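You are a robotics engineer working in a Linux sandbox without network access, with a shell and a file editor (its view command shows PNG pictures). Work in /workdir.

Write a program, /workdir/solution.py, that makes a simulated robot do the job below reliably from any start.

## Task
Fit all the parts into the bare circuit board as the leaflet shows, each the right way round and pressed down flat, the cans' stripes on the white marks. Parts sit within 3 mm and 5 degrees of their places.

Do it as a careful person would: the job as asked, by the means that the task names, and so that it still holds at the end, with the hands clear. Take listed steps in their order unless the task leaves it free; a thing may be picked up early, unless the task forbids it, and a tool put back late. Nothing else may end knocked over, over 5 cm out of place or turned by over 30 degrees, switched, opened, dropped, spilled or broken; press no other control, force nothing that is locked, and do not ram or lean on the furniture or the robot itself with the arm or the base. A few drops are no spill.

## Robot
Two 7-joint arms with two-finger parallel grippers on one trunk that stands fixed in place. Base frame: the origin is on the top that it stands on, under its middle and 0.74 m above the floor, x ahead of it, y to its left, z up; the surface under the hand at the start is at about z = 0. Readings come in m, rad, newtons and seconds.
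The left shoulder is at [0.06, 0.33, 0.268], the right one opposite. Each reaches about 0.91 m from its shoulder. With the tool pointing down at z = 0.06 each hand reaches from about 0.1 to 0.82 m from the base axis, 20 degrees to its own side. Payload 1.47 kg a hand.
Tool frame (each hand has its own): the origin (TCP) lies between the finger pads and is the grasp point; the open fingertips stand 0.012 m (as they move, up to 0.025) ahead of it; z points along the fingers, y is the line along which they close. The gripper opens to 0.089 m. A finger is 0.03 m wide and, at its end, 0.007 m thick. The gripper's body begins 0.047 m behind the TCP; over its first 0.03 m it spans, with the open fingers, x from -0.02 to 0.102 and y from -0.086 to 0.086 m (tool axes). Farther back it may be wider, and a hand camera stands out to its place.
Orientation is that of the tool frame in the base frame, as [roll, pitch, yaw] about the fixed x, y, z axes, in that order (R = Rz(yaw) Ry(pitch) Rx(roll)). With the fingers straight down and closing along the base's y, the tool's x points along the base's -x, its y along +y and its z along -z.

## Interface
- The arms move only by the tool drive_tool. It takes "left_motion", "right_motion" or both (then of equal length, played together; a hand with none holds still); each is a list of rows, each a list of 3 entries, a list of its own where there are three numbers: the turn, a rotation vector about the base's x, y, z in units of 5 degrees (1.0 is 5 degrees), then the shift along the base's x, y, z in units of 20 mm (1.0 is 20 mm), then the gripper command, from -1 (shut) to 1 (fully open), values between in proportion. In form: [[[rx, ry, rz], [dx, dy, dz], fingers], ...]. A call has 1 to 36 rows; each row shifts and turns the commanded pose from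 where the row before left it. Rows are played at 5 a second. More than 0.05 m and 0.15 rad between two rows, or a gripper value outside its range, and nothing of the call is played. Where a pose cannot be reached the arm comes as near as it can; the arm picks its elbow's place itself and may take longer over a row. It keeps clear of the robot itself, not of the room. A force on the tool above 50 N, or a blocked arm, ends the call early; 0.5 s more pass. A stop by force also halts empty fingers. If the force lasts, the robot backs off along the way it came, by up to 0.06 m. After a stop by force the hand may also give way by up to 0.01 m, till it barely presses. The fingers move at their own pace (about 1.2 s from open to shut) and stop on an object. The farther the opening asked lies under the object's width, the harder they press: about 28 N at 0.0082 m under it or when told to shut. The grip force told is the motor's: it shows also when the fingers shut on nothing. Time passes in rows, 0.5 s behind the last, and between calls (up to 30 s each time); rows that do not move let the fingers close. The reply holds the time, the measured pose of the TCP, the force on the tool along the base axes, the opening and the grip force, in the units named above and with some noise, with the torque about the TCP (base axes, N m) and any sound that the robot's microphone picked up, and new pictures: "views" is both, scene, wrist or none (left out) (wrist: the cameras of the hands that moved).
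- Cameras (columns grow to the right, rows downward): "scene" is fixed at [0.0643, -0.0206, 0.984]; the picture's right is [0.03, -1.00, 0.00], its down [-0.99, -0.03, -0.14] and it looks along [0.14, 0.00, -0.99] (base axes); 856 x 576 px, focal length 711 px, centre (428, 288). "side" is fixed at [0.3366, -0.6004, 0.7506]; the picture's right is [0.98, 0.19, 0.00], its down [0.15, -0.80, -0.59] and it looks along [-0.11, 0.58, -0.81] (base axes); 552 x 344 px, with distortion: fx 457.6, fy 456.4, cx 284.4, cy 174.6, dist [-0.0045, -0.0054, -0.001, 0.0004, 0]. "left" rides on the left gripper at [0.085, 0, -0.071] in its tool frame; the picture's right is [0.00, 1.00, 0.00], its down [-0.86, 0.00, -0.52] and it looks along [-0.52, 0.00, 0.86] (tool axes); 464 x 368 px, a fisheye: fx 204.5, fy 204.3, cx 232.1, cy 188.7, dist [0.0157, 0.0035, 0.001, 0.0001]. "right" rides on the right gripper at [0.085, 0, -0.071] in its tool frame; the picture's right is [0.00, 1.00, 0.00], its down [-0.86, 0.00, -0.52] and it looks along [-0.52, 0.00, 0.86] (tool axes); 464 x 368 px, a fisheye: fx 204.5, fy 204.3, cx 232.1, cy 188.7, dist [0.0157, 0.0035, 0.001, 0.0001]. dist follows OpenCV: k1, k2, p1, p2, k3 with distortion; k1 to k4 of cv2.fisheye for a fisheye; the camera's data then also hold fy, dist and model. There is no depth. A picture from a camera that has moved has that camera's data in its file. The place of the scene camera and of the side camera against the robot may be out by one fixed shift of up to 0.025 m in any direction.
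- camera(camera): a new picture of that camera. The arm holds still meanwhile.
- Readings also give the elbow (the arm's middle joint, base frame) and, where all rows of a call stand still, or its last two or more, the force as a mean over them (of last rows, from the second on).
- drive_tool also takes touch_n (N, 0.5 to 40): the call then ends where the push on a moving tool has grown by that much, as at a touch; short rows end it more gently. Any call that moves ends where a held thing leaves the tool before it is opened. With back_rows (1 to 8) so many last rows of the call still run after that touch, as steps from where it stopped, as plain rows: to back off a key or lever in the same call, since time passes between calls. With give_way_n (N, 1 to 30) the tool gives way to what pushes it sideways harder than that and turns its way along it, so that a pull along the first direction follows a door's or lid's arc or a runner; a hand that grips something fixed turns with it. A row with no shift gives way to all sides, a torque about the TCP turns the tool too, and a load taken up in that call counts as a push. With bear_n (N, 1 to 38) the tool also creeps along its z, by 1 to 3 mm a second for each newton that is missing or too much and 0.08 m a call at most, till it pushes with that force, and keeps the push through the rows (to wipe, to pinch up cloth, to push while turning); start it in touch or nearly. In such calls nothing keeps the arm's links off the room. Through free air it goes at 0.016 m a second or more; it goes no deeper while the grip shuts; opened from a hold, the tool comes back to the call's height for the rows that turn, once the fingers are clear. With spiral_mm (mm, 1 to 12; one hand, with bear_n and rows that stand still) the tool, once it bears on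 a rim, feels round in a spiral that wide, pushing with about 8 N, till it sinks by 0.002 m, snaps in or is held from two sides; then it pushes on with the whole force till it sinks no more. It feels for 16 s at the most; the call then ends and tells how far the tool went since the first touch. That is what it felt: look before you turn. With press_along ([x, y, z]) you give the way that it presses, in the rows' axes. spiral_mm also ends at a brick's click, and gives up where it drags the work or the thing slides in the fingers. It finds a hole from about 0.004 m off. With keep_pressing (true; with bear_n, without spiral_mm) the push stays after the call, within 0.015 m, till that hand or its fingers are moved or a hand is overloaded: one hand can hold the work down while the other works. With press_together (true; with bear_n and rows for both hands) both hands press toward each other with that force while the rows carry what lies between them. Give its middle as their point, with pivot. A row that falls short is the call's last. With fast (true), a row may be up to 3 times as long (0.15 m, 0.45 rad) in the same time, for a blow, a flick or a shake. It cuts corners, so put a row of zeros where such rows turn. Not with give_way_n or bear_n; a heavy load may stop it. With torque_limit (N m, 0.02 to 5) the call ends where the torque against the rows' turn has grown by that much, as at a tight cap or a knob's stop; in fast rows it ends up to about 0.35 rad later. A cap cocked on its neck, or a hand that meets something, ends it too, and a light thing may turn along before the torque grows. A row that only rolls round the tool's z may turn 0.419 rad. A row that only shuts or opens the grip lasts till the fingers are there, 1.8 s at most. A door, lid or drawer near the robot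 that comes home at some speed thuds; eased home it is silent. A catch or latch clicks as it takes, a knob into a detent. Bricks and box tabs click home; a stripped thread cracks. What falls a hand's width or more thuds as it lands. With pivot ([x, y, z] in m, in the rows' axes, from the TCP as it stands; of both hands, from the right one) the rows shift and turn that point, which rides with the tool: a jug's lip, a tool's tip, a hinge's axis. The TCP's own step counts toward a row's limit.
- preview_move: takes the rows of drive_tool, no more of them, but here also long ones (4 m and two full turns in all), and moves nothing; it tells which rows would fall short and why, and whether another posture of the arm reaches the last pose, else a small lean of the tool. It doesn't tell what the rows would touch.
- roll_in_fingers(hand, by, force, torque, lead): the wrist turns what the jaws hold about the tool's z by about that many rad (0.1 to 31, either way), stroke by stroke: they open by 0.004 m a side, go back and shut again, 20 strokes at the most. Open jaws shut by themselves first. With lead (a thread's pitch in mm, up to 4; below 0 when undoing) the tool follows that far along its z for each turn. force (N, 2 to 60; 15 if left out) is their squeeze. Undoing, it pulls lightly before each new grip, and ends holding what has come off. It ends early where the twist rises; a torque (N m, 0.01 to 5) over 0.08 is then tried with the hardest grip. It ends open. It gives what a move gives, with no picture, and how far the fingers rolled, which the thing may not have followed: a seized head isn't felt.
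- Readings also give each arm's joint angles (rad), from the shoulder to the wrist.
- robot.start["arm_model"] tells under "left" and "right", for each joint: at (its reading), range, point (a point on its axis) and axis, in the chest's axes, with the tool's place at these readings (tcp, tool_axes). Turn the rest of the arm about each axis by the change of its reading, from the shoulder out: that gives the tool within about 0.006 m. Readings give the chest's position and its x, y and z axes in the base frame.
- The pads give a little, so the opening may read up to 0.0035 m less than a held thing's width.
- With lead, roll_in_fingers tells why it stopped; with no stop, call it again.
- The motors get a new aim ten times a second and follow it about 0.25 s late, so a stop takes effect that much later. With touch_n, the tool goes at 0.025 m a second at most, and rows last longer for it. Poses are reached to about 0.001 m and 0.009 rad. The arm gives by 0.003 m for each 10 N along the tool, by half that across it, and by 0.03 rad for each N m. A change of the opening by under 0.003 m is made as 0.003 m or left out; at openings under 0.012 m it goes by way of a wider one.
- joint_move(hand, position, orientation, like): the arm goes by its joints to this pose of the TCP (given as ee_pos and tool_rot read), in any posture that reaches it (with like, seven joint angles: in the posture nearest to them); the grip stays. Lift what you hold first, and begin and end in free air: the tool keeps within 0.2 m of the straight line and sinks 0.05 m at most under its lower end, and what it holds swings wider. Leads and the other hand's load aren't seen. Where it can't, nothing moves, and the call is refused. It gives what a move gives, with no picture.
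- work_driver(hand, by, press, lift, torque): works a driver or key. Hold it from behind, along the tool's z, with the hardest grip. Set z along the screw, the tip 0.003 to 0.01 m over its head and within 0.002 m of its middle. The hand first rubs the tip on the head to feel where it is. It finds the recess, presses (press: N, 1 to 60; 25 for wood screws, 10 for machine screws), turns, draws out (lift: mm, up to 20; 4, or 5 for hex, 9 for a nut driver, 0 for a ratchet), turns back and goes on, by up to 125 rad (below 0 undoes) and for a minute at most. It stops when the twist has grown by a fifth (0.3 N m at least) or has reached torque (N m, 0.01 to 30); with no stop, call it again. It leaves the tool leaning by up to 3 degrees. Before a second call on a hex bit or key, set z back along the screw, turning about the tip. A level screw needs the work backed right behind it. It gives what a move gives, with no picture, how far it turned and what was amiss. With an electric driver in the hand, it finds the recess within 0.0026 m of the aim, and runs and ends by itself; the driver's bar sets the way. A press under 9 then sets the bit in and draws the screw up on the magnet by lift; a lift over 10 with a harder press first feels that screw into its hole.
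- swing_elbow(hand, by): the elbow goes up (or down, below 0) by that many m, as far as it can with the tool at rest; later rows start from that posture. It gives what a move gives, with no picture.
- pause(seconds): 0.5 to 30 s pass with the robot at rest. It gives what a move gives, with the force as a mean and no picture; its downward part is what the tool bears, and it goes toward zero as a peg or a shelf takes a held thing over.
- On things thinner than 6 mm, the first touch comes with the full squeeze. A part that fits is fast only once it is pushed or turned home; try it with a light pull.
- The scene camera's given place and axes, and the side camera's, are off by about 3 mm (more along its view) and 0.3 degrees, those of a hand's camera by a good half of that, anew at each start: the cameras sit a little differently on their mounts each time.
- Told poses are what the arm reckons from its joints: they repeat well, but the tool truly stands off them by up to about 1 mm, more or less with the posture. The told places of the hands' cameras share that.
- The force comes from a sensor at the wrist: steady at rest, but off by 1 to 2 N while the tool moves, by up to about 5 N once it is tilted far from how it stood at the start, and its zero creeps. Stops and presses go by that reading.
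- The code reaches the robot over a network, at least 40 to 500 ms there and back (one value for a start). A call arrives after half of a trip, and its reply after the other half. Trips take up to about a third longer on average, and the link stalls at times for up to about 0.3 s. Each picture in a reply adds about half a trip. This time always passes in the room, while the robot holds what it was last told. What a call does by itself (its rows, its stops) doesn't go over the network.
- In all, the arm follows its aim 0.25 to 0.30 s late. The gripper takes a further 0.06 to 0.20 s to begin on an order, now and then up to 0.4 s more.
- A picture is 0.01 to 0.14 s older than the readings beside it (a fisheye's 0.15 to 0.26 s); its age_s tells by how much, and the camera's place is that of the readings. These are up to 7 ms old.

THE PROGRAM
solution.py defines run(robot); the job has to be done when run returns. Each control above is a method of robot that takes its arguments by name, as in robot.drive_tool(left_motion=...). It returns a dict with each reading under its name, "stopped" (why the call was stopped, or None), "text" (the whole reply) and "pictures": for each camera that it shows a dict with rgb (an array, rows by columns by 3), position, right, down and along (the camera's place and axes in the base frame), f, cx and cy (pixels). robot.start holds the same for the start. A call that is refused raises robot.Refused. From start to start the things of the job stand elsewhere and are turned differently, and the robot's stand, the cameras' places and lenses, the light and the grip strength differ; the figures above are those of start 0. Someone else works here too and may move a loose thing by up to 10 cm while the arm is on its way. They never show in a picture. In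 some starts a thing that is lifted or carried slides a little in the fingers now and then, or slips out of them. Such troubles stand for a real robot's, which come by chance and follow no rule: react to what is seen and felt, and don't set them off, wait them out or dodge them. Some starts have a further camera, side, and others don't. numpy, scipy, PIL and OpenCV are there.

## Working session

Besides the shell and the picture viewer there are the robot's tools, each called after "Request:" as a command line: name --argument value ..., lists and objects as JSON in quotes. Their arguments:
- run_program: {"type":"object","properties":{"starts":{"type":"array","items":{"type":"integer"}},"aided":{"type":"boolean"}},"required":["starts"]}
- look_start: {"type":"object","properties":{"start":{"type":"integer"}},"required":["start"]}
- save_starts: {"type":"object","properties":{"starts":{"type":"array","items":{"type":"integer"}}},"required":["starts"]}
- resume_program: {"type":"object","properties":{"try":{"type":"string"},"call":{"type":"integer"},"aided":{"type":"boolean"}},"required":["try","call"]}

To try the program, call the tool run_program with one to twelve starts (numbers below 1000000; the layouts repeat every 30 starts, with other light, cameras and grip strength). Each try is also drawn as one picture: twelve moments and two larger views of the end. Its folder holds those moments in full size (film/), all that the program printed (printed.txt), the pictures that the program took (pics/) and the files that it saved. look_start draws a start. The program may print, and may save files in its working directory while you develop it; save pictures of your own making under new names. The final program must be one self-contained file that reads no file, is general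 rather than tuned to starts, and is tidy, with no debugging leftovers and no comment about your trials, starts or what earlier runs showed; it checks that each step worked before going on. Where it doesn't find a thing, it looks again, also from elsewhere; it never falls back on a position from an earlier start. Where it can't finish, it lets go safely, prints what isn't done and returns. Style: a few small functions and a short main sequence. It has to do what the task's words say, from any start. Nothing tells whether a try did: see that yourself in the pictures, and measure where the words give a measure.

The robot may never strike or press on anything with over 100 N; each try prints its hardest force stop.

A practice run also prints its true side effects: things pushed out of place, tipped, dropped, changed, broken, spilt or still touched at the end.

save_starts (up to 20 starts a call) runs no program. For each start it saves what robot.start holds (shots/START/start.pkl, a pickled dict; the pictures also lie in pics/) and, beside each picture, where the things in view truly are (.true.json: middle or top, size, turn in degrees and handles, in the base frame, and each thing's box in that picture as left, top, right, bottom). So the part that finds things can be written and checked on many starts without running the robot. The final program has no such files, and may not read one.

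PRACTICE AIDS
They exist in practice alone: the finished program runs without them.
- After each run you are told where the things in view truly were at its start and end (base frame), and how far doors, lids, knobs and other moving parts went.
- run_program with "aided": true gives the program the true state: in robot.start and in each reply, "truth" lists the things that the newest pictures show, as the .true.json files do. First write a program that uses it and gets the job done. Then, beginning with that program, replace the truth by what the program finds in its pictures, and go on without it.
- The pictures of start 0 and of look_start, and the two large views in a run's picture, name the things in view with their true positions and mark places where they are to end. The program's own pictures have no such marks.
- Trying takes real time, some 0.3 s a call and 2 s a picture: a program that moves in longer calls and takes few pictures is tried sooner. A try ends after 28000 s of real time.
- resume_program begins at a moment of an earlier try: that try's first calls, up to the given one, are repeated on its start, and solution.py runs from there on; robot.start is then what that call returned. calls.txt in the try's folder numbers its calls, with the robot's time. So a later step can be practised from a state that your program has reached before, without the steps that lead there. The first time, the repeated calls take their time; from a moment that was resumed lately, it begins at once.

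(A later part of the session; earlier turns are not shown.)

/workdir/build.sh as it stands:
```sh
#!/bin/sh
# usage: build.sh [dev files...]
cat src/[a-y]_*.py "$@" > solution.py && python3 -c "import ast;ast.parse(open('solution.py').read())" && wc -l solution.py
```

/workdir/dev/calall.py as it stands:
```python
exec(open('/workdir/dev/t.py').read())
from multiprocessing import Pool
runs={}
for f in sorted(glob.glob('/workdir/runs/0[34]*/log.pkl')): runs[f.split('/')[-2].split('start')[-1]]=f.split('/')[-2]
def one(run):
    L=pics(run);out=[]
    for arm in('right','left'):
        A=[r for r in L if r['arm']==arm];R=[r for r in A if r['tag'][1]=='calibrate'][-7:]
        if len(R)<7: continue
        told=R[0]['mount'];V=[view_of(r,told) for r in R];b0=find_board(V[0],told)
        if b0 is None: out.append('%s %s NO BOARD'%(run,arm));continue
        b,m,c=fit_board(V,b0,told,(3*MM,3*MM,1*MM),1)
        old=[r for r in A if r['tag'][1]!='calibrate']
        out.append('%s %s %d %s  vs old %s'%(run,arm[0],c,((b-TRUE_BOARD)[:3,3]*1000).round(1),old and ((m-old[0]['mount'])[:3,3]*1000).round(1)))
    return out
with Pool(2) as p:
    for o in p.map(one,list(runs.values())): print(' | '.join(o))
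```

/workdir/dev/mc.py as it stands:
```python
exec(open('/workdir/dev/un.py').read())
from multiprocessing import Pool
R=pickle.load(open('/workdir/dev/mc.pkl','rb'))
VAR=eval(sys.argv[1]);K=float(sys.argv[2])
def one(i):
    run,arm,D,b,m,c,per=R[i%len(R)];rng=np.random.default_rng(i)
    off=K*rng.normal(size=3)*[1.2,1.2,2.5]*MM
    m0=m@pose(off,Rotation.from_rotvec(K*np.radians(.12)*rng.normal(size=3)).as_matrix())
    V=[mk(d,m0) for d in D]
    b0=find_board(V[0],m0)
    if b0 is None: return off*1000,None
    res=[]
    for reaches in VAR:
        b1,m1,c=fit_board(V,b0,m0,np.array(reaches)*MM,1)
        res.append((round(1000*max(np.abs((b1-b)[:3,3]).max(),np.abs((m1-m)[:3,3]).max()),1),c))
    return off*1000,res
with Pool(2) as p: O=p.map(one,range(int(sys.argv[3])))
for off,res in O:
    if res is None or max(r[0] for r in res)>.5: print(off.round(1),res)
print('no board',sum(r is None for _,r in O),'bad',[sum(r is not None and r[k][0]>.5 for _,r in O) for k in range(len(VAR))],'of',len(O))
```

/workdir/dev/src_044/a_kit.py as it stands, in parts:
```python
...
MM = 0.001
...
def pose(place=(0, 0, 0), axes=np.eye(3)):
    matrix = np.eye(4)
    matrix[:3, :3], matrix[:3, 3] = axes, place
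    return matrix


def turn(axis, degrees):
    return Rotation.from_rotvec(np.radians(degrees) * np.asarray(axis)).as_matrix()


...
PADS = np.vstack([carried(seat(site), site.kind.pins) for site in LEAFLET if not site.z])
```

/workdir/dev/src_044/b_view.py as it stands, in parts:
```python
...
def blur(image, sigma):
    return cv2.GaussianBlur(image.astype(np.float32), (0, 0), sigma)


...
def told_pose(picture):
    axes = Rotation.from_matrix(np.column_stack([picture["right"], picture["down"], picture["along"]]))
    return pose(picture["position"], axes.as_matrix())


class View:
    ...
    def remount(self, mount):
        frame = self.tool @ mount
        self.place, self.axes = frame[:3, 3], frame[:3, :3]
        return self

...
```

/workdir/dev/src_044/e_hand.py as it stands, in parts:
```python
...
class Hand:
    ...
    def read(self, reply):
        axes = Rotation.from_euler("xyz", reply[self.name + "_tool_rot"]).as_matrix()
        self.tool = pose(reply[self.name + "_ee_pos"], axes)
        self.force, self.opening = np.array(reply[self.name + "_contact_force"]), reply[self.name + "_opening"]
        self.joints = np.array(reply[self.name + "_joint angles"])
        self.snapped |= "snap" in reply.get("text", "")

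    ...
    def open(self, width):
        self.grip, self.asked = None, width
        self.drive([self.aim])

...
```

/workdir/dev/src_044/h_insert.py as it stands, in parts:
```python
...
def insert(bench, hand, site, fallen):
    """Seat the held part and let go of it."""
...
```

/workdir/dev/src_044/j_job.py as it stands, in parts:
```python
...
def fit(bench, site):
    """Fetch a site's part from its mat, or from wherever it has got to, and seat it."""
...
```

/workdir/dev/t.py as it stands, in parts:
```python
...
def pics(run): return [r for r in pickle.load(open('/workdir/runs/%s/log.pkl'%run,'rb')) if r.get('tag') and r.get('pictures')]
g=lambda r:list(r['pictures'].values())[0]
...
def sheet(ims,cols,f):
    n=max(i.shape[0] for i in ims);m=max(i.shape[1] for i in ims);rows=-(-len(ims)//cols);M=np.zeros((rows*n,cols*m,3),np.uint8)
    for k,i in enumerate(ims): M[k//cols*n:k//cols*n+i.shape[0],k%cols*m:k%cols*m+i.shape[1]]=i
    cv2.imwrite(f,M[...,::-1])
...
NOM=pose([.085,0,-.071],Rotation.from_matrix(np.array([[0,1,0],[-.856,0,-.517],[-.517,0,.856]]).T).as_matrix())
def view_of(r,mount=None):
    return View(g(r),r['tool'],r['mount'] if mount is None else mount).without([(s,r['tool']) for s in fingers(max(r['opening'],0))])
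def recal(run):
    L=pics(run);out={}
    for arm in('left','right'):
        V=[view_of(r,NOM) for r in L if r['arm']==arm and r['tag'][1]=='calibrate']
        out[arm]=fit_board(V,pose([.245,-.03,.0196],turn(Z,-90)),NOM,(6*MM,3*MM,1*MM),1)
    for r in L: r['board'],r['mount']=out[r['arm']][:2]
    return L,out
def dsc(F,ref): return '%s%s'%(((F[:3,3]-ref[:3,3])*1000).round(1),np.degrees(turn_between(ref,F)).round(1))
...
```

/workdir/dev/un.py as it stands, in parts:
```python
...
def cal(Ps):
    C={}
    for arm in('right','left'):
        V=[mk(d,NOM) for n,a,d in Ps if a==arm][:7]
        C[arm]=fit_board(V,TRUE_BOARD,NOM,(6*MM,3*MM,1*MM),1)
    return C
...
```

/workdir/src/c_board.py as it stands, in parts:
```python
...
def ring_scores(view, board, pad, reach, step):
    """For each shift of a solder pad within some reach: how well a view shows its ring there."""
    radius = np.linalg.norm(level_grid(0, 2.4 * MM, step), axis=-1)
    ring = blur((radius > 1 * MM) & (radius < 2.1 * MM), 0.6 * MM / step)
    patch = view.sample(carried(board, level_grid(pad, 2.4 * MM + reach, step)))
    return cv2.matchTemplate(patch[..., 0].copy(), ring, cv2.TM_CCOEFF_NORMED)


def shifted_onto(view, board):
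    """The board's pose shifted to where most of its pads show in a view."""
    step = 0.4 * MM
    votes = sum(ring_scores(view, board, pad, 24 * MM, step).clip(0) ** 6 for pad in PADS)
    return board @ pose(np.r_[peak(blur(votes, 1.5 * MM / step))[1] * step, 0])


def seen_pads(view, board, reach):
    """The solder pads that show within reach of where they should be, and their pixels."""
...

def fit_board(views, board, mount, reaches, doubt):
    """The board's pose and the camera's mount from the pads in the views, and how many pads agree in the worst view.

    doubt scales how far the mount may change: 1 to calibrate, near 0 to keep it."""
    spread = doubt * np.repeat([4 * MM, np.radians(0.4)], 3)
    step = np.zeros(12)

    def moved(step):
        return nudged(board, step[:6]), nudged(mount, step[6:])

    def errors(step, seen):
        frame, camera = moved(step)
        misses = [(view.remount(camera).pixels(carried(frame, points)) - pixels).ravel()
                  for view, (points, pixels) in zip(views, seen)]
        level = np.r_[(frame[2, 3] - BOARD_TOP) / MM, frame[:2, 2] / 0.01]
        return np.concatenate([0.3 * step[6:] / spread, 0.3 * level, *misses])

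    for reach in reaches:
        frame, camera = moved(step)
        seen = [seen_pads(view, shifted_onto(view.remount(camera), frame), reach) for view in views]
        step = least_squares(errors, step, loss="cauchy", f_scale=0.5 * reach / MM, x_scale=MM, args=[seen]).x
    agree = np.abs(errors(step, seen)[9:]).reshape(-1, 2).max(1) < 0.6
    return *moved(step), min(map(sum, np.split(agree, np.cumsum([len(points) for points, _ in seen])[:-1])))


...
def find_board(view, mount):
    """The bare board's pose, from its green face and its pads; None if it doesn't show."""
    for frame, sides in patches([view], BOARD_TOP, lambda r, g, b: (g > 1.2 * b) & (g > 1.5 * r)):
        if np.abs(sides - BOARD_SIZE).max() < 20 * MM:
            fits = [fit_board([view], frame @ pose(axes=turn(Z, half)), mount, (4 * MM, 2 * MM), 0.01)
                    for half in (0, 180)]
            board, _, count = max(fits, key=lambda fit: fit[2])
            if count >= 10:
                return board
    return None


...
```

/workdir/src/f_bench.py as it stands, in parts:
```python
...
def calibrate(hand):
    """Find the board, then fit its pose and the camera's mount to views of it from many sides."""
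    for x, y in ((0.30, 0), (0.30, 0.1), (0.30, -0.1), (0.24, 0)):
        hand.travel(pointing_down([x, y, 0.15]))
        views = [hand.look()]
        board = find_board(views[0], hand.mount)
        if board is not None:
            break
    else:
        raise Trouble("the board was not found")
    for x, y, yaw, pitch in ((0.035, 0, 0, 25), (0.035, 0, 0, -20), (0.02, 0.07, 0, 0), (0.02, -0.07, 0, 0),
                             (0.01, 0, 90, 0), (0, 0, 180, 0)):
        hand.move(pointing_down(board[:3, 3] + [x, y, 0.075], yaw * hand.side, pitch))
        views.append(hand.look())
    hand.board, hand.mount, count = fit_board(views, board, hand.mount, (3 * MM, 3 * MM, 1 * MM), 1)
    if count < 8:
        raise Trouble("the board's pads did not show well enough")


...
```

```bash
cd /workdir && export OMP_NUM_THREADS=1 OPENBLAS_NUM_THREADS=1 && cat > dev/c47.py <<'E'
exec(open('/workdir/dev/t.py').read())
ims=[]
for run in('032_start21','037_start25'):
    A=[r for r in pics(run) if r['arm']=='left'];R=[r for r in A if r['tag'][1]=='calibrate'][-7:];old=[r for r in A if r['tag'][1]!='calibrate'][0]
    for r in R:
        v=view_of(r,old['mount']);b=old['board'];s=shifted_onto(v,b)
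        step=.4*MM;votes=blur(sum(ring_scores(v,b,pad,24*MM,step).clip(0)**6 for pad in PADS),1.5*MM/step)
        print(run,((s-b)[:3,3]*1000).round(1),len(seen_pads(v,b,1*MM)[0]),'%.2f %.2f'%(votes.max(),votes[60,60]))
    ims+=[g(r)['rgb'],cv2.resize(np.repeat((255*votes/votes.max()).astype(np.uint8)[...,None],3,2),(368,368))]
sheet(ims,2,'v/a.png')
E
python3 dev/c47.py
```

```text
032_start21 [ 0.4 -1.5 -0. ] 0 0.33 0.21
032_start21 [0.  0.1 0. ] 30 0.35 0.35
032_start21 [-0.  -0.6 -0. ] 24 0.28 0.27
032_start21 [-0.1  0.2  0. ] 30 0.32 0.32
032_start21 [ 0.1 -0.  -0. ] 31 0.30 0.30
032_start21 [-0.3 -0.2  0. ] 30 0.27 0.27
032_start21 [ 0.   0.3 -0. ] 22 0.22 0.22
037_start25 [-0.3 -0.1 -0. ] 31 0.32 0.31
037_start25 [-0.2 -0.9 -0. ] 13 0.33 0.28
037_start25 [-0.1 -0.  -0. ] 30 0.38 0.38
037_start25 [0.1 0.1 0. ] 31 0.37 0.37
037_start25 [0.  0.2 0. ] 31 0.39 0.39
037_start25 [ 0.1 -0.   0. ] 33 0.32 0.32
037_start25 [-0.2 -0.  -0. ] 25 0.30 0.30
```

View /workdir/v/a.png

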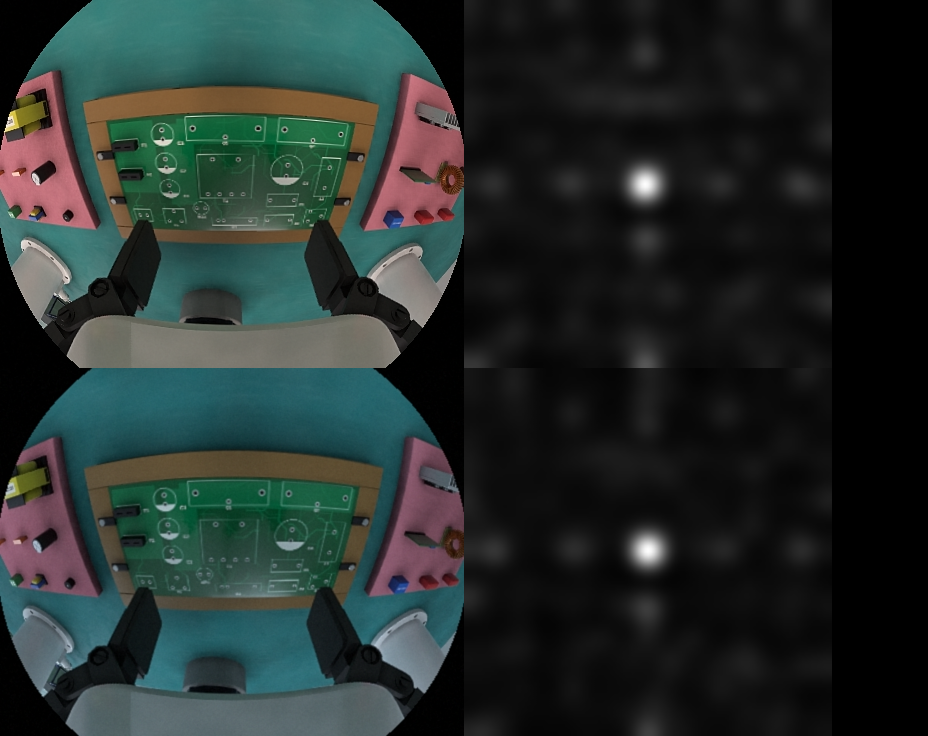

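```bash
cd /workdir && export OMP_NUM_THREADS=1 OPENBLAS_NUM_THREADS=1 && cat > dev/c48.py <<'E'
exec(open('/workdir/dev/t.py').read())
for run in('032_start21','037_start25','037_start24'):
    A=[r for r in pics(run) if r['arm']=='left'][:16]
    print(run)
    for r in A:
        c=told_pose(g(r));e=r['tool']@NOM
        print('  ',r['tag'],(r['tool'][:3,3]*1000).round(1),dsc(c,e),g(r)['age_s'],round(r['time'],1))
E
python3 dev/c48.py
```

```text
032_start21
   ('survey', 'calibrate') [299.8  -0.9 150.8] [ 0.  -0.2 -0.5][0.  0.1 0. ] 0.186 66.9
   ('survey', 'calibrate') [275.5 -30.6  96.4] [-0.3 -0.5 -0.2][0.1 0.1 0. ] 0.173 70.3
   ('survey', 'calibrate') [276.1 -30.8  97. ] [-0.3 -0.3 -0.8][0. 0. 0.] 0.17 73.9
   ('survey', 'calibrate') [261.1  38.7  96.7] [-0.4 -0.3 -0.3][0.1 0.  0. ] 0.176 76.9
   ('survey', 'calibrate') [ 260.7 -100.8   96.5] [-0.3 -0.6 -0.5][ 0.  0. -0.] 0.16 80.1
   ('survey', 'calibrate') [250.9 -31.2  97.1] [-0.2 -0.4 -0.4][ 0.1  0.1 -0. ] 0.169 84.9
   ('survey', 'calibrate') [241.4 -31.1  96.5] [-0.2 -0.1 -0.2][-0.   0.1  0. ] 0.182 89.7
   ('survey', 'look_round') [269.9 199.8 129.9] [-0.1 -0.4 -0.5][0.1 0.1 0. ] 0.173 100.0
   ('survey', 'look_round') [330.4 310.2 129.7] [-0.2 -0.3 -0.3][ 0.1  0.1 -0. ] 0.171 104.2
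   ('survey', 'look_round') [259.8 329.1 130.1] [-0.2 -0.4 -0.2][ 0.1 -0.   0.1] 0.161 108.8
   ('survey', 'look_round') [320.2 139.6 130.6] [-0.3 -0.4 -0.2][ 0.   0.1 -0. ] 0.183 113.6
   ('K1', 'take_standing') [ 197.7 -223.5   89.8] [ 0.  -0.6 -0.1][ 0.1  0.  -0. ] 0.188 137.6
   ('J1', 'look_round') [299.8 300.9 129.5] [-0.5 -0.7 -0.1][0.1 0.1 0. ] 0.176 380.6
   ('J1', 'look_round') [300.  301.2 130.1] [-0.1 -0.4 -0.4][0.1 0.  0. ] 0.178 386.4
   ('J1', 'look_round') [299.6 301.  129.7] [-0.  -0.3 -0.5][0. 0. 0.] 0.186 392.2
   ('J1', 'hand_over') [279.3  53.3 192.8] [-0.5 -1.  -0.6][ 0.  -0.   0.1] 0.173 491.9
037_start25
   ('survey', 'calibrate') [300.2  -0.2 150.2] [-0.  -0.2 -0.2][-0.  0.  0.] 0.231 61.4
   ('survey', 'calibrate') [275.9 -29.8  96.7] [-0.5  0.1 -0.2][-0.  0.  0.] 0.243 64.6
   ('survey', 'calibrate') [275.6 -28.9  97. ] [-0.1 -0.2 -0.4][-0.1  0.   0. ] 0.234 67.8
   ('survey', 'calibrate') [260.6  41.   96.7] [-0.1 -0.5 -0.5][-0.   0.1  0.1] 0.239 70.5
   ('survey', 'calibrate') [260.8 -99.1  96.7] [-0.1  0.  -0.5][-0.1  0.1 -0. ] 0.257 73.4
   ('survey', 'calibrate') [251.4 -29.5  96.6] [-0.3 -0.3 -0.3][-0.  0.  0.] 0.234 78.0
   ('survey', 'calibrate') [240.  -29.6  96.6] [-0.1 -0.2 -0.5][-0.   0.   0.1] 0.251 82.4
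   ('survey', 'look_round') [269.6 198.8 130.4] [-0.5 -0.3 -0.5][ 0.  -0.   0.1] 0.234 92.3
   ('survey', 'look_round') [329.9 310.2 130. ] [-0.6 -0.3 -0.2][-0. -0. -0.] 0.259 96.0
   ('survey', 'look_round') [260.  330.  129.9] [-0.1 -0.4 -0.2][-0.   0.   0.1] 0.253 100.2
   ('survey', 'look_round') [319.7 139.9 130.3] [-0.5 -0.3 -0.5][-0.   0.1  0. ] 0.246 104.5
   ('K1', 'take_standing') [ 198.5 -223.1   90.9] [-0.2 -0.1 -0.3][-0.   0.1 -0. ] 0.26 129.6
   ('C5', 'take_standing') [ 198.6 -285.1   89. ] [-0.1 -0.  -0.4][-0.   0.1  0.1] 0.254 305.1
   ('C6', 'take_standing') [ 197.6 -346.1   89.9] [-0.1 -0.1 -0.4][0.  0.1 0.1] 0.227 340.8
   ('U1', 'take_standing') [ 260.3 -223.8   91. ] [-0.4 -0.4 -0.6][0. 0. 0.] 0.252 683.6
   ('U1', 'look_round') [ 259.1 -222.1  129.7] [-0.1 -0.5 -0.3][0.  0.1 0. ] 0.257 707.5
037_start24
   ('survey', 'calibrate') [300.2   0.  149.6] [-0.3 -0.2 -0.4][-0.1  0.  -0.1] 0.236 59.8
   ('survey', 'calibrate') [278.3 -31.3  93. ] [-0.6 -0.1 -0.4][-0.1 -0.1 -0.1] 0.225 62.8
   ('survey', 'calibrate') [279.  -31.3  92.6] [-0.3 -0.3 -0.5][-0.  -0.  -0.1] 0.216 66.1
   ('survey', 'calibrate') [263.8  38.7  93.2] [-0.3 -0.2 -0.4][-0.1 -0.1 -0. ] 0.234 68.7
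   ('survey', 'calibrate') [ 263.8 -101.3   92.6] [-0.6  0.1 -0.5][-0.1 -0.1  0. ] 0.237 71.5
   ('survey', 'calibrate') [254.6 -32.   93.2] [-0.2 -0.3 -0.4][-0. -0. -0.] 0.223 76.0
   ('survey', 'calibrate') [244.7 -31.6  93.1] [-0.2 -0.3 -0.5][-0.1 -0.  -0.1] 0.233 80.4
   ('survey', 'look_round') [270.6 199.4 130.1] [-0.5 -0.3 -0.5][-0.   0.  -0.1] 0.209 90.3
   ('survey', 'look_round') [330.7 309.5 129.9] [-0.3 -0.2 -0.4][-0.1  0.  -0.1] 0.228 94.1
   ('survey', 'look_round') [260.7 329.2 129.8] [-0.4 -0.2 -0.5][-0.1 -0.1 -0.1] 0.226 98.2
   ('survey', 'look_round') [320.7 139.4 130.1] [-0.3 -0.4 -0.6][-0.  -0.  -0.1] 0.232 102.6
   ('K1', 'take_standing') [ 199.2 -223.7   89.6] [-0.3 -0.4 -0.1][-0.1 -0.1 -0.1] 0.214 126.2
   ('T2', 'hand_over') [280.2  57.7 189.8] [-0.2 -0.4 -0.2][-0.1 -0.1 -0.1] 0.221 358.1
   ('T2', 'hand_over') [279.9  56.9 190.3] [ 0.  -0.6 -0.1][-0.   0.  -0.2] 0.227 362.6
   ('T2', 'hand_over') [280.   57.4 190. ] [-0.4 -0.5 -0.1][-0.1 -0.1 -0. ] 0.223 367.0
   ('T2', 'hand_over') [280.6  57.5 190.3] [-0.3 -0.6 -0.5][-0.1  0.  -0.1] 0.208 371.4
```

```bash
cd /workdir && export OMP_NUM_THREADS=1 OPENBLAS_NUM_THREADS=1 && python3 - <<'E'
import sys; sys.path.insert(0,'/workdir/dev'); from sub import *
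sub('src/c_board.py',
('''def fit_board(views, board, mount, reaches, doubt):
    """The board's pose and the camera's mount from the pads in the views, and how many pads agree in the worst view.
''','''def fit_board(views, board, mount, doubt):
    """The board's pose and the camera's mount from the pads in the views, and how many pads agree in each view.
'''),
('''    for reach in reaches:
        frame, camera = moved(step)
        seen = [seen_pads(view, shifted_onto(view.remount(camera), frame), reach) for view in views]
        step = least_squares(errors, step, loss="cauchy", f_scale=0.5 * reach / MM, x_scale=MM, args=[seen]).x
    agree = np.abs(errors(step, seen)[9:]).reshape(-1, 2).max(1) < 0.6
    return *moved(step), min(map(sum, np.split(agree, np.cumsum([len(points) for points, _ in seen])[:-1])))
''','''    for rough, reach, pixels in ((True, 3 * MM, 1.5), (True, 3 * MM, 0.5), (False, 1 * MM, 0.5)):
        frame, camera = moved(step)
        views = [view.remount(camera) for view in views]
        seen = [seen_pads(view, shifted_onto(view, frame) if rough else frame, reach) for view in views]
        step = least_squares(errors, step, loss="cauchy", f_scale=pixels, x_scale=MM, args=[seen]).x
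    return *moved(step), [len(points) for points, _ in seen]
'''),
('''            fits = [fit_board([view], frame @ pose(axes=turn(Z, half)), mount, (4 * MM, 2 * MM), 0.01)
                    for half in (0, 180)]
            board, _, count = max(fits, key=lambda fit: fit[2])
''','''            fits = [fit_board([view], frame @ pose(axes=turn(Z, half)), mount, 0.01) for half in (0, 180)]
            board, _, (count,) = max(fits, key=lambda fit: fit[2])
'''))
sub('src/f_bench.py',
('''    hand.board, hand.mount, count = fit_board(views, board, hand.mount, (3 * MM, 3 * MM, 1 * MM), 1)
    if count < 8:''','''    hand.board, hand.mount, counts = fit_board(views, board, hand.mount, 1)
    if sum(count < 10 for count in counts) > 1:'''))
E
sed -i 's/fit_board(V,b0,told,(3\*MM,3\*MM,1\*MM),1)/fit_board(V,b0,told,1);c=min(c)*100+sorted(c)[1]/' dev/calall.py
sed -i 's/fit_board(V,b0,m0,np.array(reaches)\*MM,1)/fit_board(V,b0,m0,1)/' dev/mc.py
sed -i 's/,(6\*MM,3\*MM,1\*MM),1)/,1)/' dev/un.py dev/t.py
cat >> dev/calall.py <<'E'
E
sed -i "s/b,m,c=fit_board(V,b0,told,1);/halves=[fit_board(V[:1],b0@pose(axes=turn(Z,h)),told,.01)[2][0] for h in (0,180)];run=run[-7:]+str(halves);b,m,c=fit_board(V,b0,told,1);/" dev/calall.py
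python3 dev/calall.py | sed 's/  */ /g; s/vs old//g' | cut -c1-170; python3 dev/mc.py "[0]" 2 144
```

```text
_start6[30, 7] r 2226 [0.4 0.3 0.8]  [-0. -0. -0.] | [30, 7][32, 6] l 2731 [-0.2 -0.1 0.5]  [-0. 0. -0.]
_start7[30, 3] r 2429 [-0. -0.4 0.5]  [-0.1 0. -0.1] | [30, 3][30, 8] l 2730 [0.2 0. 0.6]  [ 0. 0. -0.]
_start0[28, 7] r 2428 [0. 0.1 0.3]  [ 0. -0. 0.] | [28, 7][30, 7] l 2630 [0. 0.2 0.8]  [0.1 0. 0.1]
start20[31, 3] r 2130 [ 0.2 -0.8 -0.1]  [ 0. -0. -0.] | [31, 3][30, 8] l 2328 [ 0.1 -0.2 0.7]  [-0. 0. -0.]
start21[29, 1] r 2729 [-0.2 -0.3 1.6]  [-0.1 0. -0. ] | [29, 1][29, 7] l 22 [-1.2 0.3 -0.3]  [0.2 0.1 0.1]
_start8[33, 4] r 2327 [ 0.1 -0. 0.6]  [-0. 0. -0.] | [33, 4][30, 6] l 2330 [ 0.2 -0.1 0.5]  [-0. 0. -0.]
_start4[29, 7] r 2327 [-0.1 0.3 0.3]  [0. 0. 0.] | [29, 7][30, 6] l 2629 [ 0.2 -0.4 0.2]  [0.1 0. 0.1]
_start5[32, 6] r 2427 [-0.2 -0.1 0.4]  [0. 0. 0.] | [32, 6][30, 4] l 2129 [ 0.1 -0.8 -0.1]  [0.1 0. 0. ]
_start9[31, 6] r 2428 [0.1 0.3 0.3]  [-0. -0. -0.] | [31, 6][29, 6] l 2129 [0.8 0.2 0.1]  [-0. -0. 0.]
start11[29, 7] r 2026 [ 0. 0.5 -0.1]  [-0. 0. 0.] | [29, 7][30, 1] l 2629 [0. 0.2 0.2]  [-0. -0. -0.]
start14[30, 7] r 2629 [ 0.3 -0.2 0.2]  [-0.1 0. -0. ] | [30, 7][31, 5] l 2229 [ 0.1 0.3 -0.1]  [0. 0. 0.]
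start15[33, 5] r 2627 [-0.2 -0.3 0.3]  [0. 0.1 0. ] | [33, 5][29, 7] l 2129 [-0.2 -0.3 0.2]  [0. 0. 0.]
start18[30, 4] r 1925 [0.1 0.1 0.2]  [-0.1 0. -0. ] | [30, 4][31, 6] l 2629 [-0. -0. 0.4]  [ 0. -0. 0.]
start22[31, 5] r 2125 [ 0. 0.7 -0.9]  [-0. -0. -0.] | [31, 5][32, 1] l 2030 [-0. 0.4 -0. ]  [-0. 0. -0.]
start23[31, 5] r 2728 [-0.6 0. 0.3]  [0.1 0. 0. ] | [31, 5][29, 3] l 1729 [-0.2 -0.2 0.3]  [ 0. -0.1 -0. ]
start24[32, 7] r 2328 [ 0.2 0.1 -0.2]  [-0. 0. -0.] | [32, 7][32, 2] l 2630 [ 0. -0.3 0.5]  [ 0. -0. 0.]
start25[31, 6] r 2828 [ 0.2 -0.3 0.3]  [-0. 0. -0.] | [31, 6][31, 2] l 1528 [-0.7 0.4 1.1]  [-0.2 0. -0.1]
start26[28, 5] r 2628 [-0.3 -0.1 0.8]  [ 0. -0. -0.] | [28, 5][31, 6] l 2530 [ 0.3 -0.2 0.2]  [-0. -0. -0.]
_start3[31, 3] r 2529 [-0.2 -0.6 0.4]  [-0. 0. -0.] | [31, 3][31, 7] l 2330 [0.5 0.1 0.3]  [-0. -0. -0.]
_start1[31, 7] r 2727 [ 0.1 -0.1 0.6]  [0. 0. 0.] | [31, 7][32, 6] l 2628 [0.1 0.8 0.2]  [-0. 0. -0.]
start12[32, 1] r 2729 [-0. -0.1 0.2]  [ 0. -0. -0.] | [32, 1][30, 1] l 2529 [ 0. -0. 0.3]  [ 0. -0. -0.]
start16[29, 5] r 2627 [-0.6 -0.2 -0.6]  [0. 0. 0.] | [29, 5][31, 7] l 2830 [-0.4 0.5 0.1]  [ 0. -0. 0.]
start28[30, 6] r 2126 [-0.1 -0. 0.6]  [-0. -0. 0.] | [30, 6][27, 7] l 2227 [ 0.1 -0.4 0.7]  [-0.1 -0. -0. ]
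start29[29, 5] r 1927 [-0. 0.3 0.2]  [ 0. 0. -0.] | [29, 5][31, 7] l 2330 [-0.1 0.3 0.5]  [-0.1 -0. -0. ]
start10[29, 2] r 2527 [-0.2 -0.2 0.5]  [-0. 0. -0.] | [29, 2][32, 1] l 2630 [0.4 0. 0. ]  [-0. 0. -0.]

start17[28, 7] r 2528 [-0.5 -0. 0.8]  [0. 0. 0.] | [28, 7][32, 2] l 2729 [0. 0. 0.9]  [ 0. -0. -0.]
start19[32, 4] r 2128 [-0.2 0. 1. ]  [ 0. -0. 0.] | [32, 4][33, 3] l 2130 [-0.3 -0.3 0.4]  [0. 0. 0.]
start27[33, 2] r 2727 [-0.2 -0.3 0.3]  [-0. -0. -0.] | [33, 2][30, 4] l 1929 [ 1. -0.7 0.5]  [ 0. -0. 0.]
start34[30, 2] r 2027 [-0.5 -0.4 -0.2]  [ 0. -0. 0.] | [30, 2][31, 7] l 2330 [ 0.4 0.3 -0.3]  [0. 0. 0.]
start37[33, 1] r 2730 [0.4 0.9 0.1]  [0. 0. 0.] | [33, 1][31, 8] l 2331 [-0.2 0.1 0.4]  [ 0. -0. 0.]
start46[31, 5] r 2730 [0.4 0.2 0.6]  [ 0.2 -2.7 0.1] | [31, 5][30, 7] l 2729 [0.3 1.5 0. ]  [-0. -0. -0.]
no board 0 bad [np.int64(0)] of 144
```

```bash
cd /workdir && ./build.sh dev/z0.py && sed -n 17,85p src/c_board.py
```

```text
1679 solution.py
            place[axis] += (before - after) / (2 * (before - 2 * top + after) - 1e-9)
    return scores.max(), place - (np.array(scores.shape[::-1]) - 1) / 2


def ring_scores(view, board, pad, reach, step):
    """For each shift of a solder pad within some reach: how well a view shows its ring there."""
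    radius = np.linalg.norm(level_grid(0, 2.4 * MM, step), axis=-1)
    ring = blur((radius > 1 * MM) & (radius < 2.1 * MM), 0.6 * MM / step)
    patch = view.sample(carried(board, level_grid(pad, 2.4 * MM + reach, step)))
    return cv2.matchTemplate(patch[..., 0].copy(), ring, cv2.TM_CCOEFF_NORMED)


def shifted_onto(view, board):
    """The board's pose shifted to where most of its pads show in a view."""
    step = 0.4 * MM
    votes = sum(ring_scores(view, board, pad, 24 * MM, step).clip(0) ** 6 for pad in PADS)
    return board @ pose(np.r_[peak(blur(votes, 1.5 * MM / step))[1] * step, 0])


def seen_pads(view, board, reach):
    """The solder pads that show within reach of where they should be, and their pixels."""
    step, found, pixels = 0.2 * MM, [], []
    for pad in PADS:
        if view.covers(carried(board, level_grid(pad, 2.4 * MM + reach, step))).all():
            score, place = peak(ring_scores(view, board, pad, reach, step))
            if score > 0.6 and np.abs(place).max() * step < reach - step:
                found.append(pad)
                pixels.append(view.pixels(carried(board, pad + np.r_[place * step, 0])))
    return np.reshape(found, (-1, 3)), np.reshape(pixels, (-1, 2))


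def fit_board(views, board, mount, doubt):
    """The board's pose and the camera's mount from the pads in the views, and how many pads agree in each view.

    doubt scales how far the mount may change: 1 to calibrate, near 0 to keep it."""
    spread = doubt * np.repeat([4 * MM, np.radians(0.4)], 3)
    step = np.zeros(12)

    def moved(step):
        return nudged(board, step[:6]), nudged(mount, step[6:])

    def errors(step, seen):
        frame, camera = moved(step)
        misses = [(view.remount(camera).pixels(carried(frame, points)) - pixels).ravel()
                  for view, (points, pixels) in zip(views, seen)]
        level = np.r_[(frame[2, 3] - BOARD_TOP) / MM, frame[:2, 2] / 0.01]
        return np.concatenate([0.3 * step[6:] / spread, 0.3 * level, *misses])

    for rough, reach, pixels in ((True, 3 * MM, 1.5), (True, 3 * MM, 0.5), (False, 1 * MM, 0.5)):
        frame, camera = moved(step)
        views = [view.remount(camera) for view in views]
        seen = [seen_pads(view, shifted_onto(view, frame) if rough else frame, reach) for view in views]
        step = least_squares(errors, step, loss="cauchy", f_scale=pixels, x_scale=MM, args=[seen]).x
    return *moved(step), [len(points) for points, _ in seen]


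def patches(views, height, test):
    """The pose and sides of each level patch at a height whose colour passes a test in all near views."""
    step = 1.5 * MM
    points = level_grid(HUB * [1, 1, 0] + height * Z, 0.54, step)
    shown, failed = np.zeros((2, *points.shape[:2]), bool)
    for view in views:
        near = view.covers(points) & (np.linalg.norm((points - view.place)[..., :2], axis=-1) < 0.22)
        shown |= near
        failed |= near & ~test(*np.moveaxis(view.sample(points), -1, 0))
    mask = (blur(shown & ~failed, 1.5) > 0.4).astype(np.uint8)
    for outline in cv2.findContours(mask, cv2.RETR_EXTERNAL, cv2.CHAIN_APPROX_SIMPLE)[0]:
        centre, sides, angle = cv2.minAreaRect(outline)
        axes = turn(Z, angle + 90 * (sides[0] < sides[1]))
```

Request:
run_program --starts '[46]' --aided true

```text
start 46: the program ran to its end; ended at 1419 s after 973 calls; force stops 0; side effects: none; picture: runs/046_start46/film.png
truly, at the start (base frame, m): round buzzer middle [0.198, 0.163, 0.016], turned -90.0 degrees; blue relay middle [0.198, -0.223, 0.019], turned -90.0 degrees; green terminal connector middle [0.198, 0.287, 0.02], turned -90.0 degrees; small transformer middle [0.198, 0.225, 0.02], turned -90.0 degrees; red film capacitor middle [0.198, -0.285, 0.021], turned -90.0 degrees; red film capacitor middle [0.198, -0.347, 0.021], turned -90.0 degrees; orange blade fuse middle [0.26, 0.287, 0.017], turned -90.0 degrees; orange blade fuse middle [0.26, 0.225, 0.017], turned -90.0 degrees; black can capacitor middle [0.322, 0.287, 0.024], turned -90.0 degrees; black can capacitor middle [0.322, 0.225, 0.024], turned -90.0 degrees; black can capacitor middle [0.26, 0.163, 0.024], turned -90.0 degrees; green control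 card middle [0.259, -0.223, 0.025], turned -90.0 degrees; heat sink middle [0.323, -0.232, 0.03], turned -90.0 degrees; heat sink middle [0.323, -0.338, 0.03], turned -90.0 degrees; copper ring inductor middle [0.26, -0.291, 0.03], turned -90.0 degrees; brown can capacitor middle [0.26, -0.347, 0.031], turned -90.0 degrees
truly, at the end (base frame, m): round buzzer middle [0.217, -0.004, 0.022], turned -90.0 degrees; blue relay middle [0.207, -0.112, 0.025], turned -90.0 degrees; green terminal connector middle [0.207, 0.054, 0.026], turned -90.0 degrees; small transformer middle [0.207, 0.022, 0.026], turned -90.0 degrees; red film capacitor middle [0.226, -0.076, 0.027], turned -90.0 degrees; red film capacitor middle [0.203, -0.076, 0.027], turned -90.0 degrees; orange blade fuse middle [0.253, 0.054, 0.031], turned -90.0 degrees; orange blade fuse middle [0.279, 0.054, 0.031], turned -90.0 degrees; black can capacitor middle [0.237, 0.022, 0.03], turned -90.0 degrees; black can capacitor middle [0.285, 0.022, 0.03], turned -90.0 degrees; black can capacitor middle [0.261, 0.022, 0.03], turned -90.0 degrees; green control card middle [0.202, -0.034, 0.031], turned -90.0 degrees; heat sink middle [0.289, -0.094, 0.036], turned -90.0 degrees; heat sink middle [0.289, -0.026, 0.036], turned -90.0 degrees; copper ring inductor middle [0.249, -0.114, 0.036], turned -90.0 degrees; brown can capacitor middle [0.256, -0.076, 0.038], turned -90.0 degrees
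black can C2: the fingers have no room with the part as it sits in them
brown can C4: the part was not heard to go home
brown can C4: the part has to be laid in the open first
brown can C4: the part slipped out of the fingers
All parts are fitted.
tilts 16 {'C4': 2}
F1:1top C1:3 C2:2 C3:3 C4:10top cpu 201
```

```bash
cd /workdir && grep -e 'cal ' -e roll -e TROUBLE runs/046_start46/trace.txt | cut -c1-200; awk '/===== brown can/{p=1} /===== inductor/{p=0} p' runs/046_start46/trace.txt | cut -c1-230 | head -70; awk '/===== black can C1/{p=1} /===== control/{p=0} p' runs/046_start46/trace.txt | cut -c1-170 | grep -v PREVIEW
```

```text
[  28] cal right [245.3 -29.8  20.5][ 0.   0.1 -0. ] [ 81.4  -1.  -67.1]
[  84] cal left [245.3 -28.5  19.9][ 0.4 -0.  -0. ] [ 83.4  -1.4 -72.2]
[ 508] roll [ 0.5 -0.   0.3][-0.  -0.  -3.9] [('black can ca', -90.0, 0, [285.0, 22.0, 60.0])]
[ 568] roll [ 0.2 -0.   1.4][ -0.1  -0.  -20.2] [('black can ca', -105.0, 0, [261.0, 22.0, 60.0])]
[ 584] TROUBLE the fingers have no room with the part as it sits in them  [] ['persist', 'fit', 'insert']
[ 604] roll [0.4 0.2 0.6][0.  0.  6.1] [('black can ca', -85.0, 0, [261.0, 22.0, 60.0])]
[ 644] roll [ 0.4 -0.   0.8][-0.  -0.  -4.1] [('black can ca', -90.0, 0, [238.0, 23.0, 60.0])]
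[ 866] roll [ 0.5  0.  -1. ][-0.   0.  -2.7] [('brown can ca', -90.0, 0, [256.0, -76.0, 66.0])]
[1004] TROUBLE the part was not heard to go home  [] ['persist', 'fit', 'insert']
[1115] TROUBLE the part has to be laid in the open first  [] ['persist', 'fit', 'take_lying']
[1119] TROUBLE the part slipped out of the fingers  [] ['free_hands', 'lay_down', 'travel', 'move', 'drive']
[1295] roll [ 0.5  0.3 -0.8][-0.   0.   1.5] [('brown can ca', -86.0, 1, [255.0, -76.0, 67.0])]
[ 832] ===== brown can C4 call 602
[ 837] choose left [(0.24, 'l', 74, 25, '*'), (0.27, 'l', 74, 25), (0.3, 'l', 74, 25)] 0.24
[ 848] confirm [ 260.1 -348.1   13.9][ 0.  0. -0.] -> [ 259.9 -345.7   13.9][ 0. -0. -0.]
[ 860] closed 25.0 24.9 [ 0.5  0.  -0.1] [-0.3 -0.4  0.1] 
[ 866] roll [ 0.5  0.  -1. ][-0.   0.  -2.7] [('brown can ca', -90.0, 0, [256.0, -76.0, 66.0])]
[ 874]  press 6  [ 0.1 -0.3  7.1][ 0.2 -0.2  0.2] 11.7/-1 9.2/-0 8.3/3 7.3/4 7.1/10
[ 876]   caught [0.4 0.9 0.1] [-1.8 -7.   0.5]
[ 880]  press 21  [ 0.3 -0.8  6.7][-0.  -0.2 -0.1] 6.8/10 6.8/14 6.8/18 6.7/22
[ 886]  press 6  [ 0.1 -0.6  6.8][ 0.  -0.2  0. ] 11.2/0 8.6/0 8.5/3 6.8/5 6.8/8
[ 888]   caught [-0.3  0.7 -0.1] [ 0.6 -5.6 -1.8]
[ 892]  press 23  [ 0.4 -1.   6.8][-0.3  0.   0.2] 7.0/10 7.0/17 7.0/20 7.0/22 6.8/26
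[ 899]  press 6  [ 0.3 -0.6  7.1][-0.3 -0.1 -0.1] 11.0/-0 8.6/-0 8.0/2 7.1/4 7.1/8
[ 901]   caught [0.1 0.4 0.2] [-0.  -6.  -2.1]
[ 906]  press 25  [ 0.5 -0.9  6.7][-0.2 -0.2 -0.1] 6.8/10 6.9/16 6.9/20 6.8/23 6.7/28
[ 912]  press 6  [ 0.5 -0.6  6.7][ 0.1 -0.1 -8.1] 10.6/-0 8.6/-0 6.8/3 6.8/5 6.7/9
[ 914]   caught [0.1 0.8 0. ] [-0.9 -6.1 -2.3]
[ 919]  press 27  [ 0.3 -0.9  6.6][ 0.1  0.1 -8.3] 6.7/10 6.7/16 6.7/20 6.7/23 6.6/28
[ 925]  press 6  [-0.2 -0.1  6.7][0.1 0.1 8. ] 10.8/-1 8.2/-0 6.7/2 6.7/8
[ 927]   caught [ 0.2  1.8 -0.6] [ 0.2 -6.7  1.4]
[ 933]  press 29  [-1.3 -0.1  5.9][ 0.  -0.1  8.3] 6.7/7 6.7/12 6.7/15 6.7/19 6.7/24 6.7/27 5.9/29
[ 939]  press 6  [0.3 0.  6. ][ 0.  -0.1  0.1] 10.2/-1 8.0/-0 6.0/2 6.0/7
[ 941]   free [ 0.2  4.6 -0.1] [ 0.6 -0.7 -3.3]
[ 947]  press 6  [ 0.3 -0.6  6. ][-0.3 -0.2  0.1] 10.1/-0 7.8/-1 6.2/0 5.9/5 6.0/8
[ 949]   free [-0.1  3.9  0. ] [ 0.9 -1.5 -3.8]
[ 955]  press 6  [-0.7 -0.3  5.8][-0.3 -0.1 -0.2] 9.8/-1 7.9/-0 6.1/1 5.8/6 5.8/9
[ 957]   caught [-0.   0.8 -0.1] [-0.1 -7.7 -0.7]
[ 963]  press 29  [ 1.  -0.7  5.3][-0.4 -0.4  0.1] 5.9/9 5.9/13 5.9/16 5.9/22 5.8/25 5.7/27 5.3/30
[ 970]  press 6  [ 0.2 -0.6  6.6][-0.3 -0.2 -8. ] 9.8/-1 7.3/-0 6.6/2 6.6/6
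[ 972]   caught [-0.   1.  -0.1] [-0.6 -5.1 -1.7]
[ 978]  press 29  [ 0.2 -0.7  5.2][-0.3 -0.2 -8. ] 5.4/7 5.4/11 5.4/14 5.4/19 5.4/24 5.4/27 5.2/30
[ 982]  press 39  [ 0.6 -0.3 -3.4][ 0.   0.2 -7.8] 3.8/31 2.3/33 0.7/33 -2.6/29 -3.4/34
[ 984]   caught [-0.1 -0.5 -0. ] [  3.9   0.5 -18.9]
[1003]  press 39  top 8.8/0 7.0/0 5.2/0 5.2/6 4.9/9 5.0/12 5.0/16 4.9/20 4.9/24 4.9/26 4.9/31 4.8/34 4.8/38 4.8/41
[1004] TROUBLE the part was not heard to go home  [] ['persist', 'fit', 'insert']
[1019] spots [[243.0, -57.0, 30.0]]
[1066] lying 6 1.59 (array([243.7, -58.2,  33.2]), 'z', array([-19. ,  98.2,  -0. ]), 'x', array([-97.2, -18.8,  13.9])) [('red film cap', -90.0, 0, [226.0, -76.0, 27.0]), ('brown can ca', -170.0, 90, [244.0, -62.0, 33.0])]
[1066] choose right [(1.3, 'r', 45, 45, '*'), (1.3, 'r', 225, 45), (1.31, 'l', 76, 45)] 1.3
[1114] closed 45.4 46.0 [0.5 0.  0.2] [0.3 0.1 0.8] 
[1115] TROUBLE the part has to be laid in the open first  [] ['persist', 'fit', 'take_lying']
[1115] choose right [(0.0, 'r', 74, 46, '*'), (0.0, 'r', 254, 46), (0.0, 'r', 164, 46)] 0.0
[1119] STOPPED 815 stopped in row 5 (right hand): the held thing left the tool; the commanded pose is now the measured one
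[1119] TROUBLE the part slipped out of the fingers  [] ['free_hands', 'lay_down', 'travel', 'move', 'drive']
[1134] spots [[244.0, -9.0, 31.0], [486.0, 55.0, 10.0]]
[1171] lying 6 1.55 (array([244.3,  -7.8,  33.3]), 'z', array([-27.4,  96.2,  -0. ]), 'x', array([-58.5, -16.7,  79.3])) [('round buzzer', -90.0, 0, [217.0, -4.0, 22.0]), ('brown can ca', -164.0, 90, [245.0, -11.0, 33.0])]
[1212] choose left [(0.31, 'l', 168, 25, '*'), (0.45, 'r', 312, 25), (0.46, 'l', 168, 25)] 0.31
[1223] closed 25.0 24.3 [-0.6  0.   0.4] [-1.  -0.2 -0.1] 
[1252] held [-0.2 -0.7  2. ][ 1.2 -0.4 -5. ] [('brown can ca', 41.0, 45, [281.0, -25.0, 169.0])]
[1263] closed 25.0 24.9 [0.7 0.  0.5] [-0.2 -1.   0.3] 
[1295] roll [ 0.5  0.3 -0.8][-0.   0.   1.5] [('brown can ca', -86.0, 1, [255.0, -76.0, 67.0])]
[1304]  press 6  [ 0.2 -0.2  6. ][-0.1 -0.   0. ] 12.3/0 10.0/-0 8.0/0 6.7/3 6.0/8
[1306]   caught [-0.1  0.8  0.2] [-0.9 -8.9 -7. ]
[1308]  press 21 SNAP [ 0.7 -0.   1.7][ 0.1 -0.  -0.1] 5.8/7 4.1/9 1.7/8
[1308]  press 39 SNAP [ 0.7 -0.   1.7][ 0.1 -0.  -0.1] 
[ 481] ===== black can C1 call 342
[ 481] choose right [(0.14, 'r', 65, 16, '*'), (0.3, 'l', 21, 16), (0.43, 'r', 245, 16)] 0.14
[ 494] confirm [321.9 226.7  13.9][ 0.  0. -0.] -> [322.6 225.1  14.5][-0.  0. -0.]
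[ 503] closed 16.0 16.0 [ 0.4  0.  -0.2] [0.6 0.1 0.2] 
[ 508] roll [ 0.5 -0.   0.3][-0.  -0.  -3.9] [('black can ca', -90.0, 0, [285.0, 22.0, 60.0])]
[ 516]  press 6  [ 0.4 -0.   5.4][-0.1 -0.1 -0.1] 11.7/0 8.8/0 7.4/1 6.6/6 5.4/7
[ 518]   caught [0.  1.1 0.1] [ 1.6 -8.5 -9.1]
[ 521]  press 15  [0.7 0.4 5.3][ 0.2 -0.1 -0.1] 5.5/9 5.4/13 5.3/17
[ 528]  press 6  [0.4 0.4 5.3][ 0.3 -0.2 -0.2] 9.9/0 7.5/0 6.8/5 5.7/6 5.3/9
[ 530]   caught [-0.7  1.1  0.1] [  2.7  -8.8 -11. ]
[ 532]  press 17  [0.5 0.7 4.5][-0.2 -0.1  0.2] 4.9/11 4.8/15 4.5/18
[ 538]  press 6  [0.1 0.3 5.1][ 0.1 -0.1 -0. ] 8.8/0 7.3/2 5.9/4 5.1/7
[ 540]   caught [-0.1  0.9  0.2] [  2.   -8.8 -10.2]
[ 543]  press 19 SNAP [ 0.1  0.2 -0.2][ 0.1  0.1 -0. ] 5.0/10 3.5/10 2.3/13 -0.2/10
[ 543]  press 39 SNAP [ 0.1  0.2 -0.2][ 0.1  0.1 -0. ] 
[ 548] ===== black can C2 call 397
[ 548] choose right [(0.14, 'r', 68, 16, '*'), (0.15, 'l', 40, 16), (0.44, 'r', 248, 16)] 0.14
[ 554] confirm [260.2 164.6  13.9][ 0.  0. -0.] -> [260.4 163.3  14.5][-0. -0. -0.]
[ 563] closed 16.0 16.0 [ 0.   0.  -0.3] [0.5 0.  0.2] 
[ 568] roll [ 0.2 -0.   1.4][ -0.1  -0.  -20.2] [('black can ca', -105.0, 0, [261.0, 22.0, 60.0])]
[ 580]  press 6  [ -0.6 141.2  -6.5][ 0.1 -0.1  0. ] 11.1/-0 9.1/-0 6.4/0 5.3/2 1.8/-0 0.1/-0 -0.5/3 -0.5/6
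[ 584] TROUBLE the fingers have no room with the part as it sits in them  [] ['persist', 'fit', 'insert']
[ 584] choose right [(0.14, 'r', 68, 16, '*'), (0.15, 'l', 40, 16), (0.44, 'r', 248, 16)] 0.14
[ 590] confirm [260.4 163.3  14.5][-0. -0. -0.] -> [260.6 163.1  14.5][-0. -0. -0.]
[ 599] closed 16.0 16.0 [ 0.1  0.  -0.2] [ 0.4 -0.1  0.5] 
[ 604] roll [0.4 0.2 0.6][0.  0.  6.1] [('black can ca', -85.0, 0, [261.0, 22.0, 60.0])]
[ 613]  press 6  [-0.2 -0.1  4.8][ 0.  -0.   0.2] 11.2/0 9.1/0 7.0/2 5.3/3 4.8/7
[ 615]   caught [-0.2  1.2  1.2] [ 0.1 -8.7 -7.4]
[ 618]  press 15 SNAP [-0.   0.3  0.2][ 0.2 -0.   0.1] 3.5/5 2.5/9 0.2/7
[ 618]  press 39 SNAP [-0.   0.3  0.2][ 0.2 -0.   0.1] 
[ 622] ===== black can C3 call 454
[ 622] choose right [(0.05, 'r', 67, 16, '*'), (0.08, 'r', 67, 16), (0.11, 'r', 67, 16)] 0.05
[ 629] confirm [322.4 288.4  13.9][ 0.  0. -0.] -> [322.5 287.1  14.5][-0.  0. -0.]
[ 638] closed 16.0 16.0 [0.4 0.  0.7] [ 0.4 -0.1  0.5] 
[ 644] roll [ 0.4 -0.   0.8][-0.  -0.  -4.1] [('black can ca', -90.0, 0, [238.0, 23.0, 60.0])]
[ 653]  press 6  [ 0.4 -0.1  5. ][-0.1  0.2  0. ] 11.5/-0 9.4/-0 7.4/-0 7.0/6 5.0/8
[ 655]   caught [-0.1  1.1 -0. ] [  1.6 -10.6  -7.7]
[ 657]  press 15  [0.2 0.2 4.7][ 0.1  0.1 -0.1] 4.9/8 4.9/13 4.7/17
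[ 663]  press 6  [-0.2  0.3  5.5][0.1 0.1 0. ] 8.5/-0 7.0/1 6.7/5 5.5/6
[ 665]   caught [-0.2  0.9  0.5] [ 1.6 -9.8 -8. ]
[ 667]  press 17  [0.1 0.1 4.9][0.2 0.1 0.2] 5.0/10 5.0/14 4.9/17
[ 674]  press 6  [0.  0.2 5. ][ 0.1 -0.4 -0.4] 9.5/-0 7.3/-0 6.8/3 5.4/6 5.0/9
[ 676]   caught [-0.3  0.8 -0.1] [ 1.4 -9.8 -9.6]
[ 679]  press 19 SNAP [ 0.3  0.2 -0. ][ 0.5 -0.1  0. ] 4.9/13 4.6/15 4.0/18 -0.0/12
[ 679]  press 39 SNAP [ 0.3  0.2 -0. ][ 0.5 -0.1  0. ] 
```

```bash
cd /workdir && ./build.sh && md5sum solution.py && (python3 -m pyflakes solution.py || true) && awk 'length>120' solution.py | wc -l
```

```text
1598 solution.py
7e2308f9d3c0d3bf65b6ccb9b67d4629  solution.py
0
python3.13: No module named pyflakes
```

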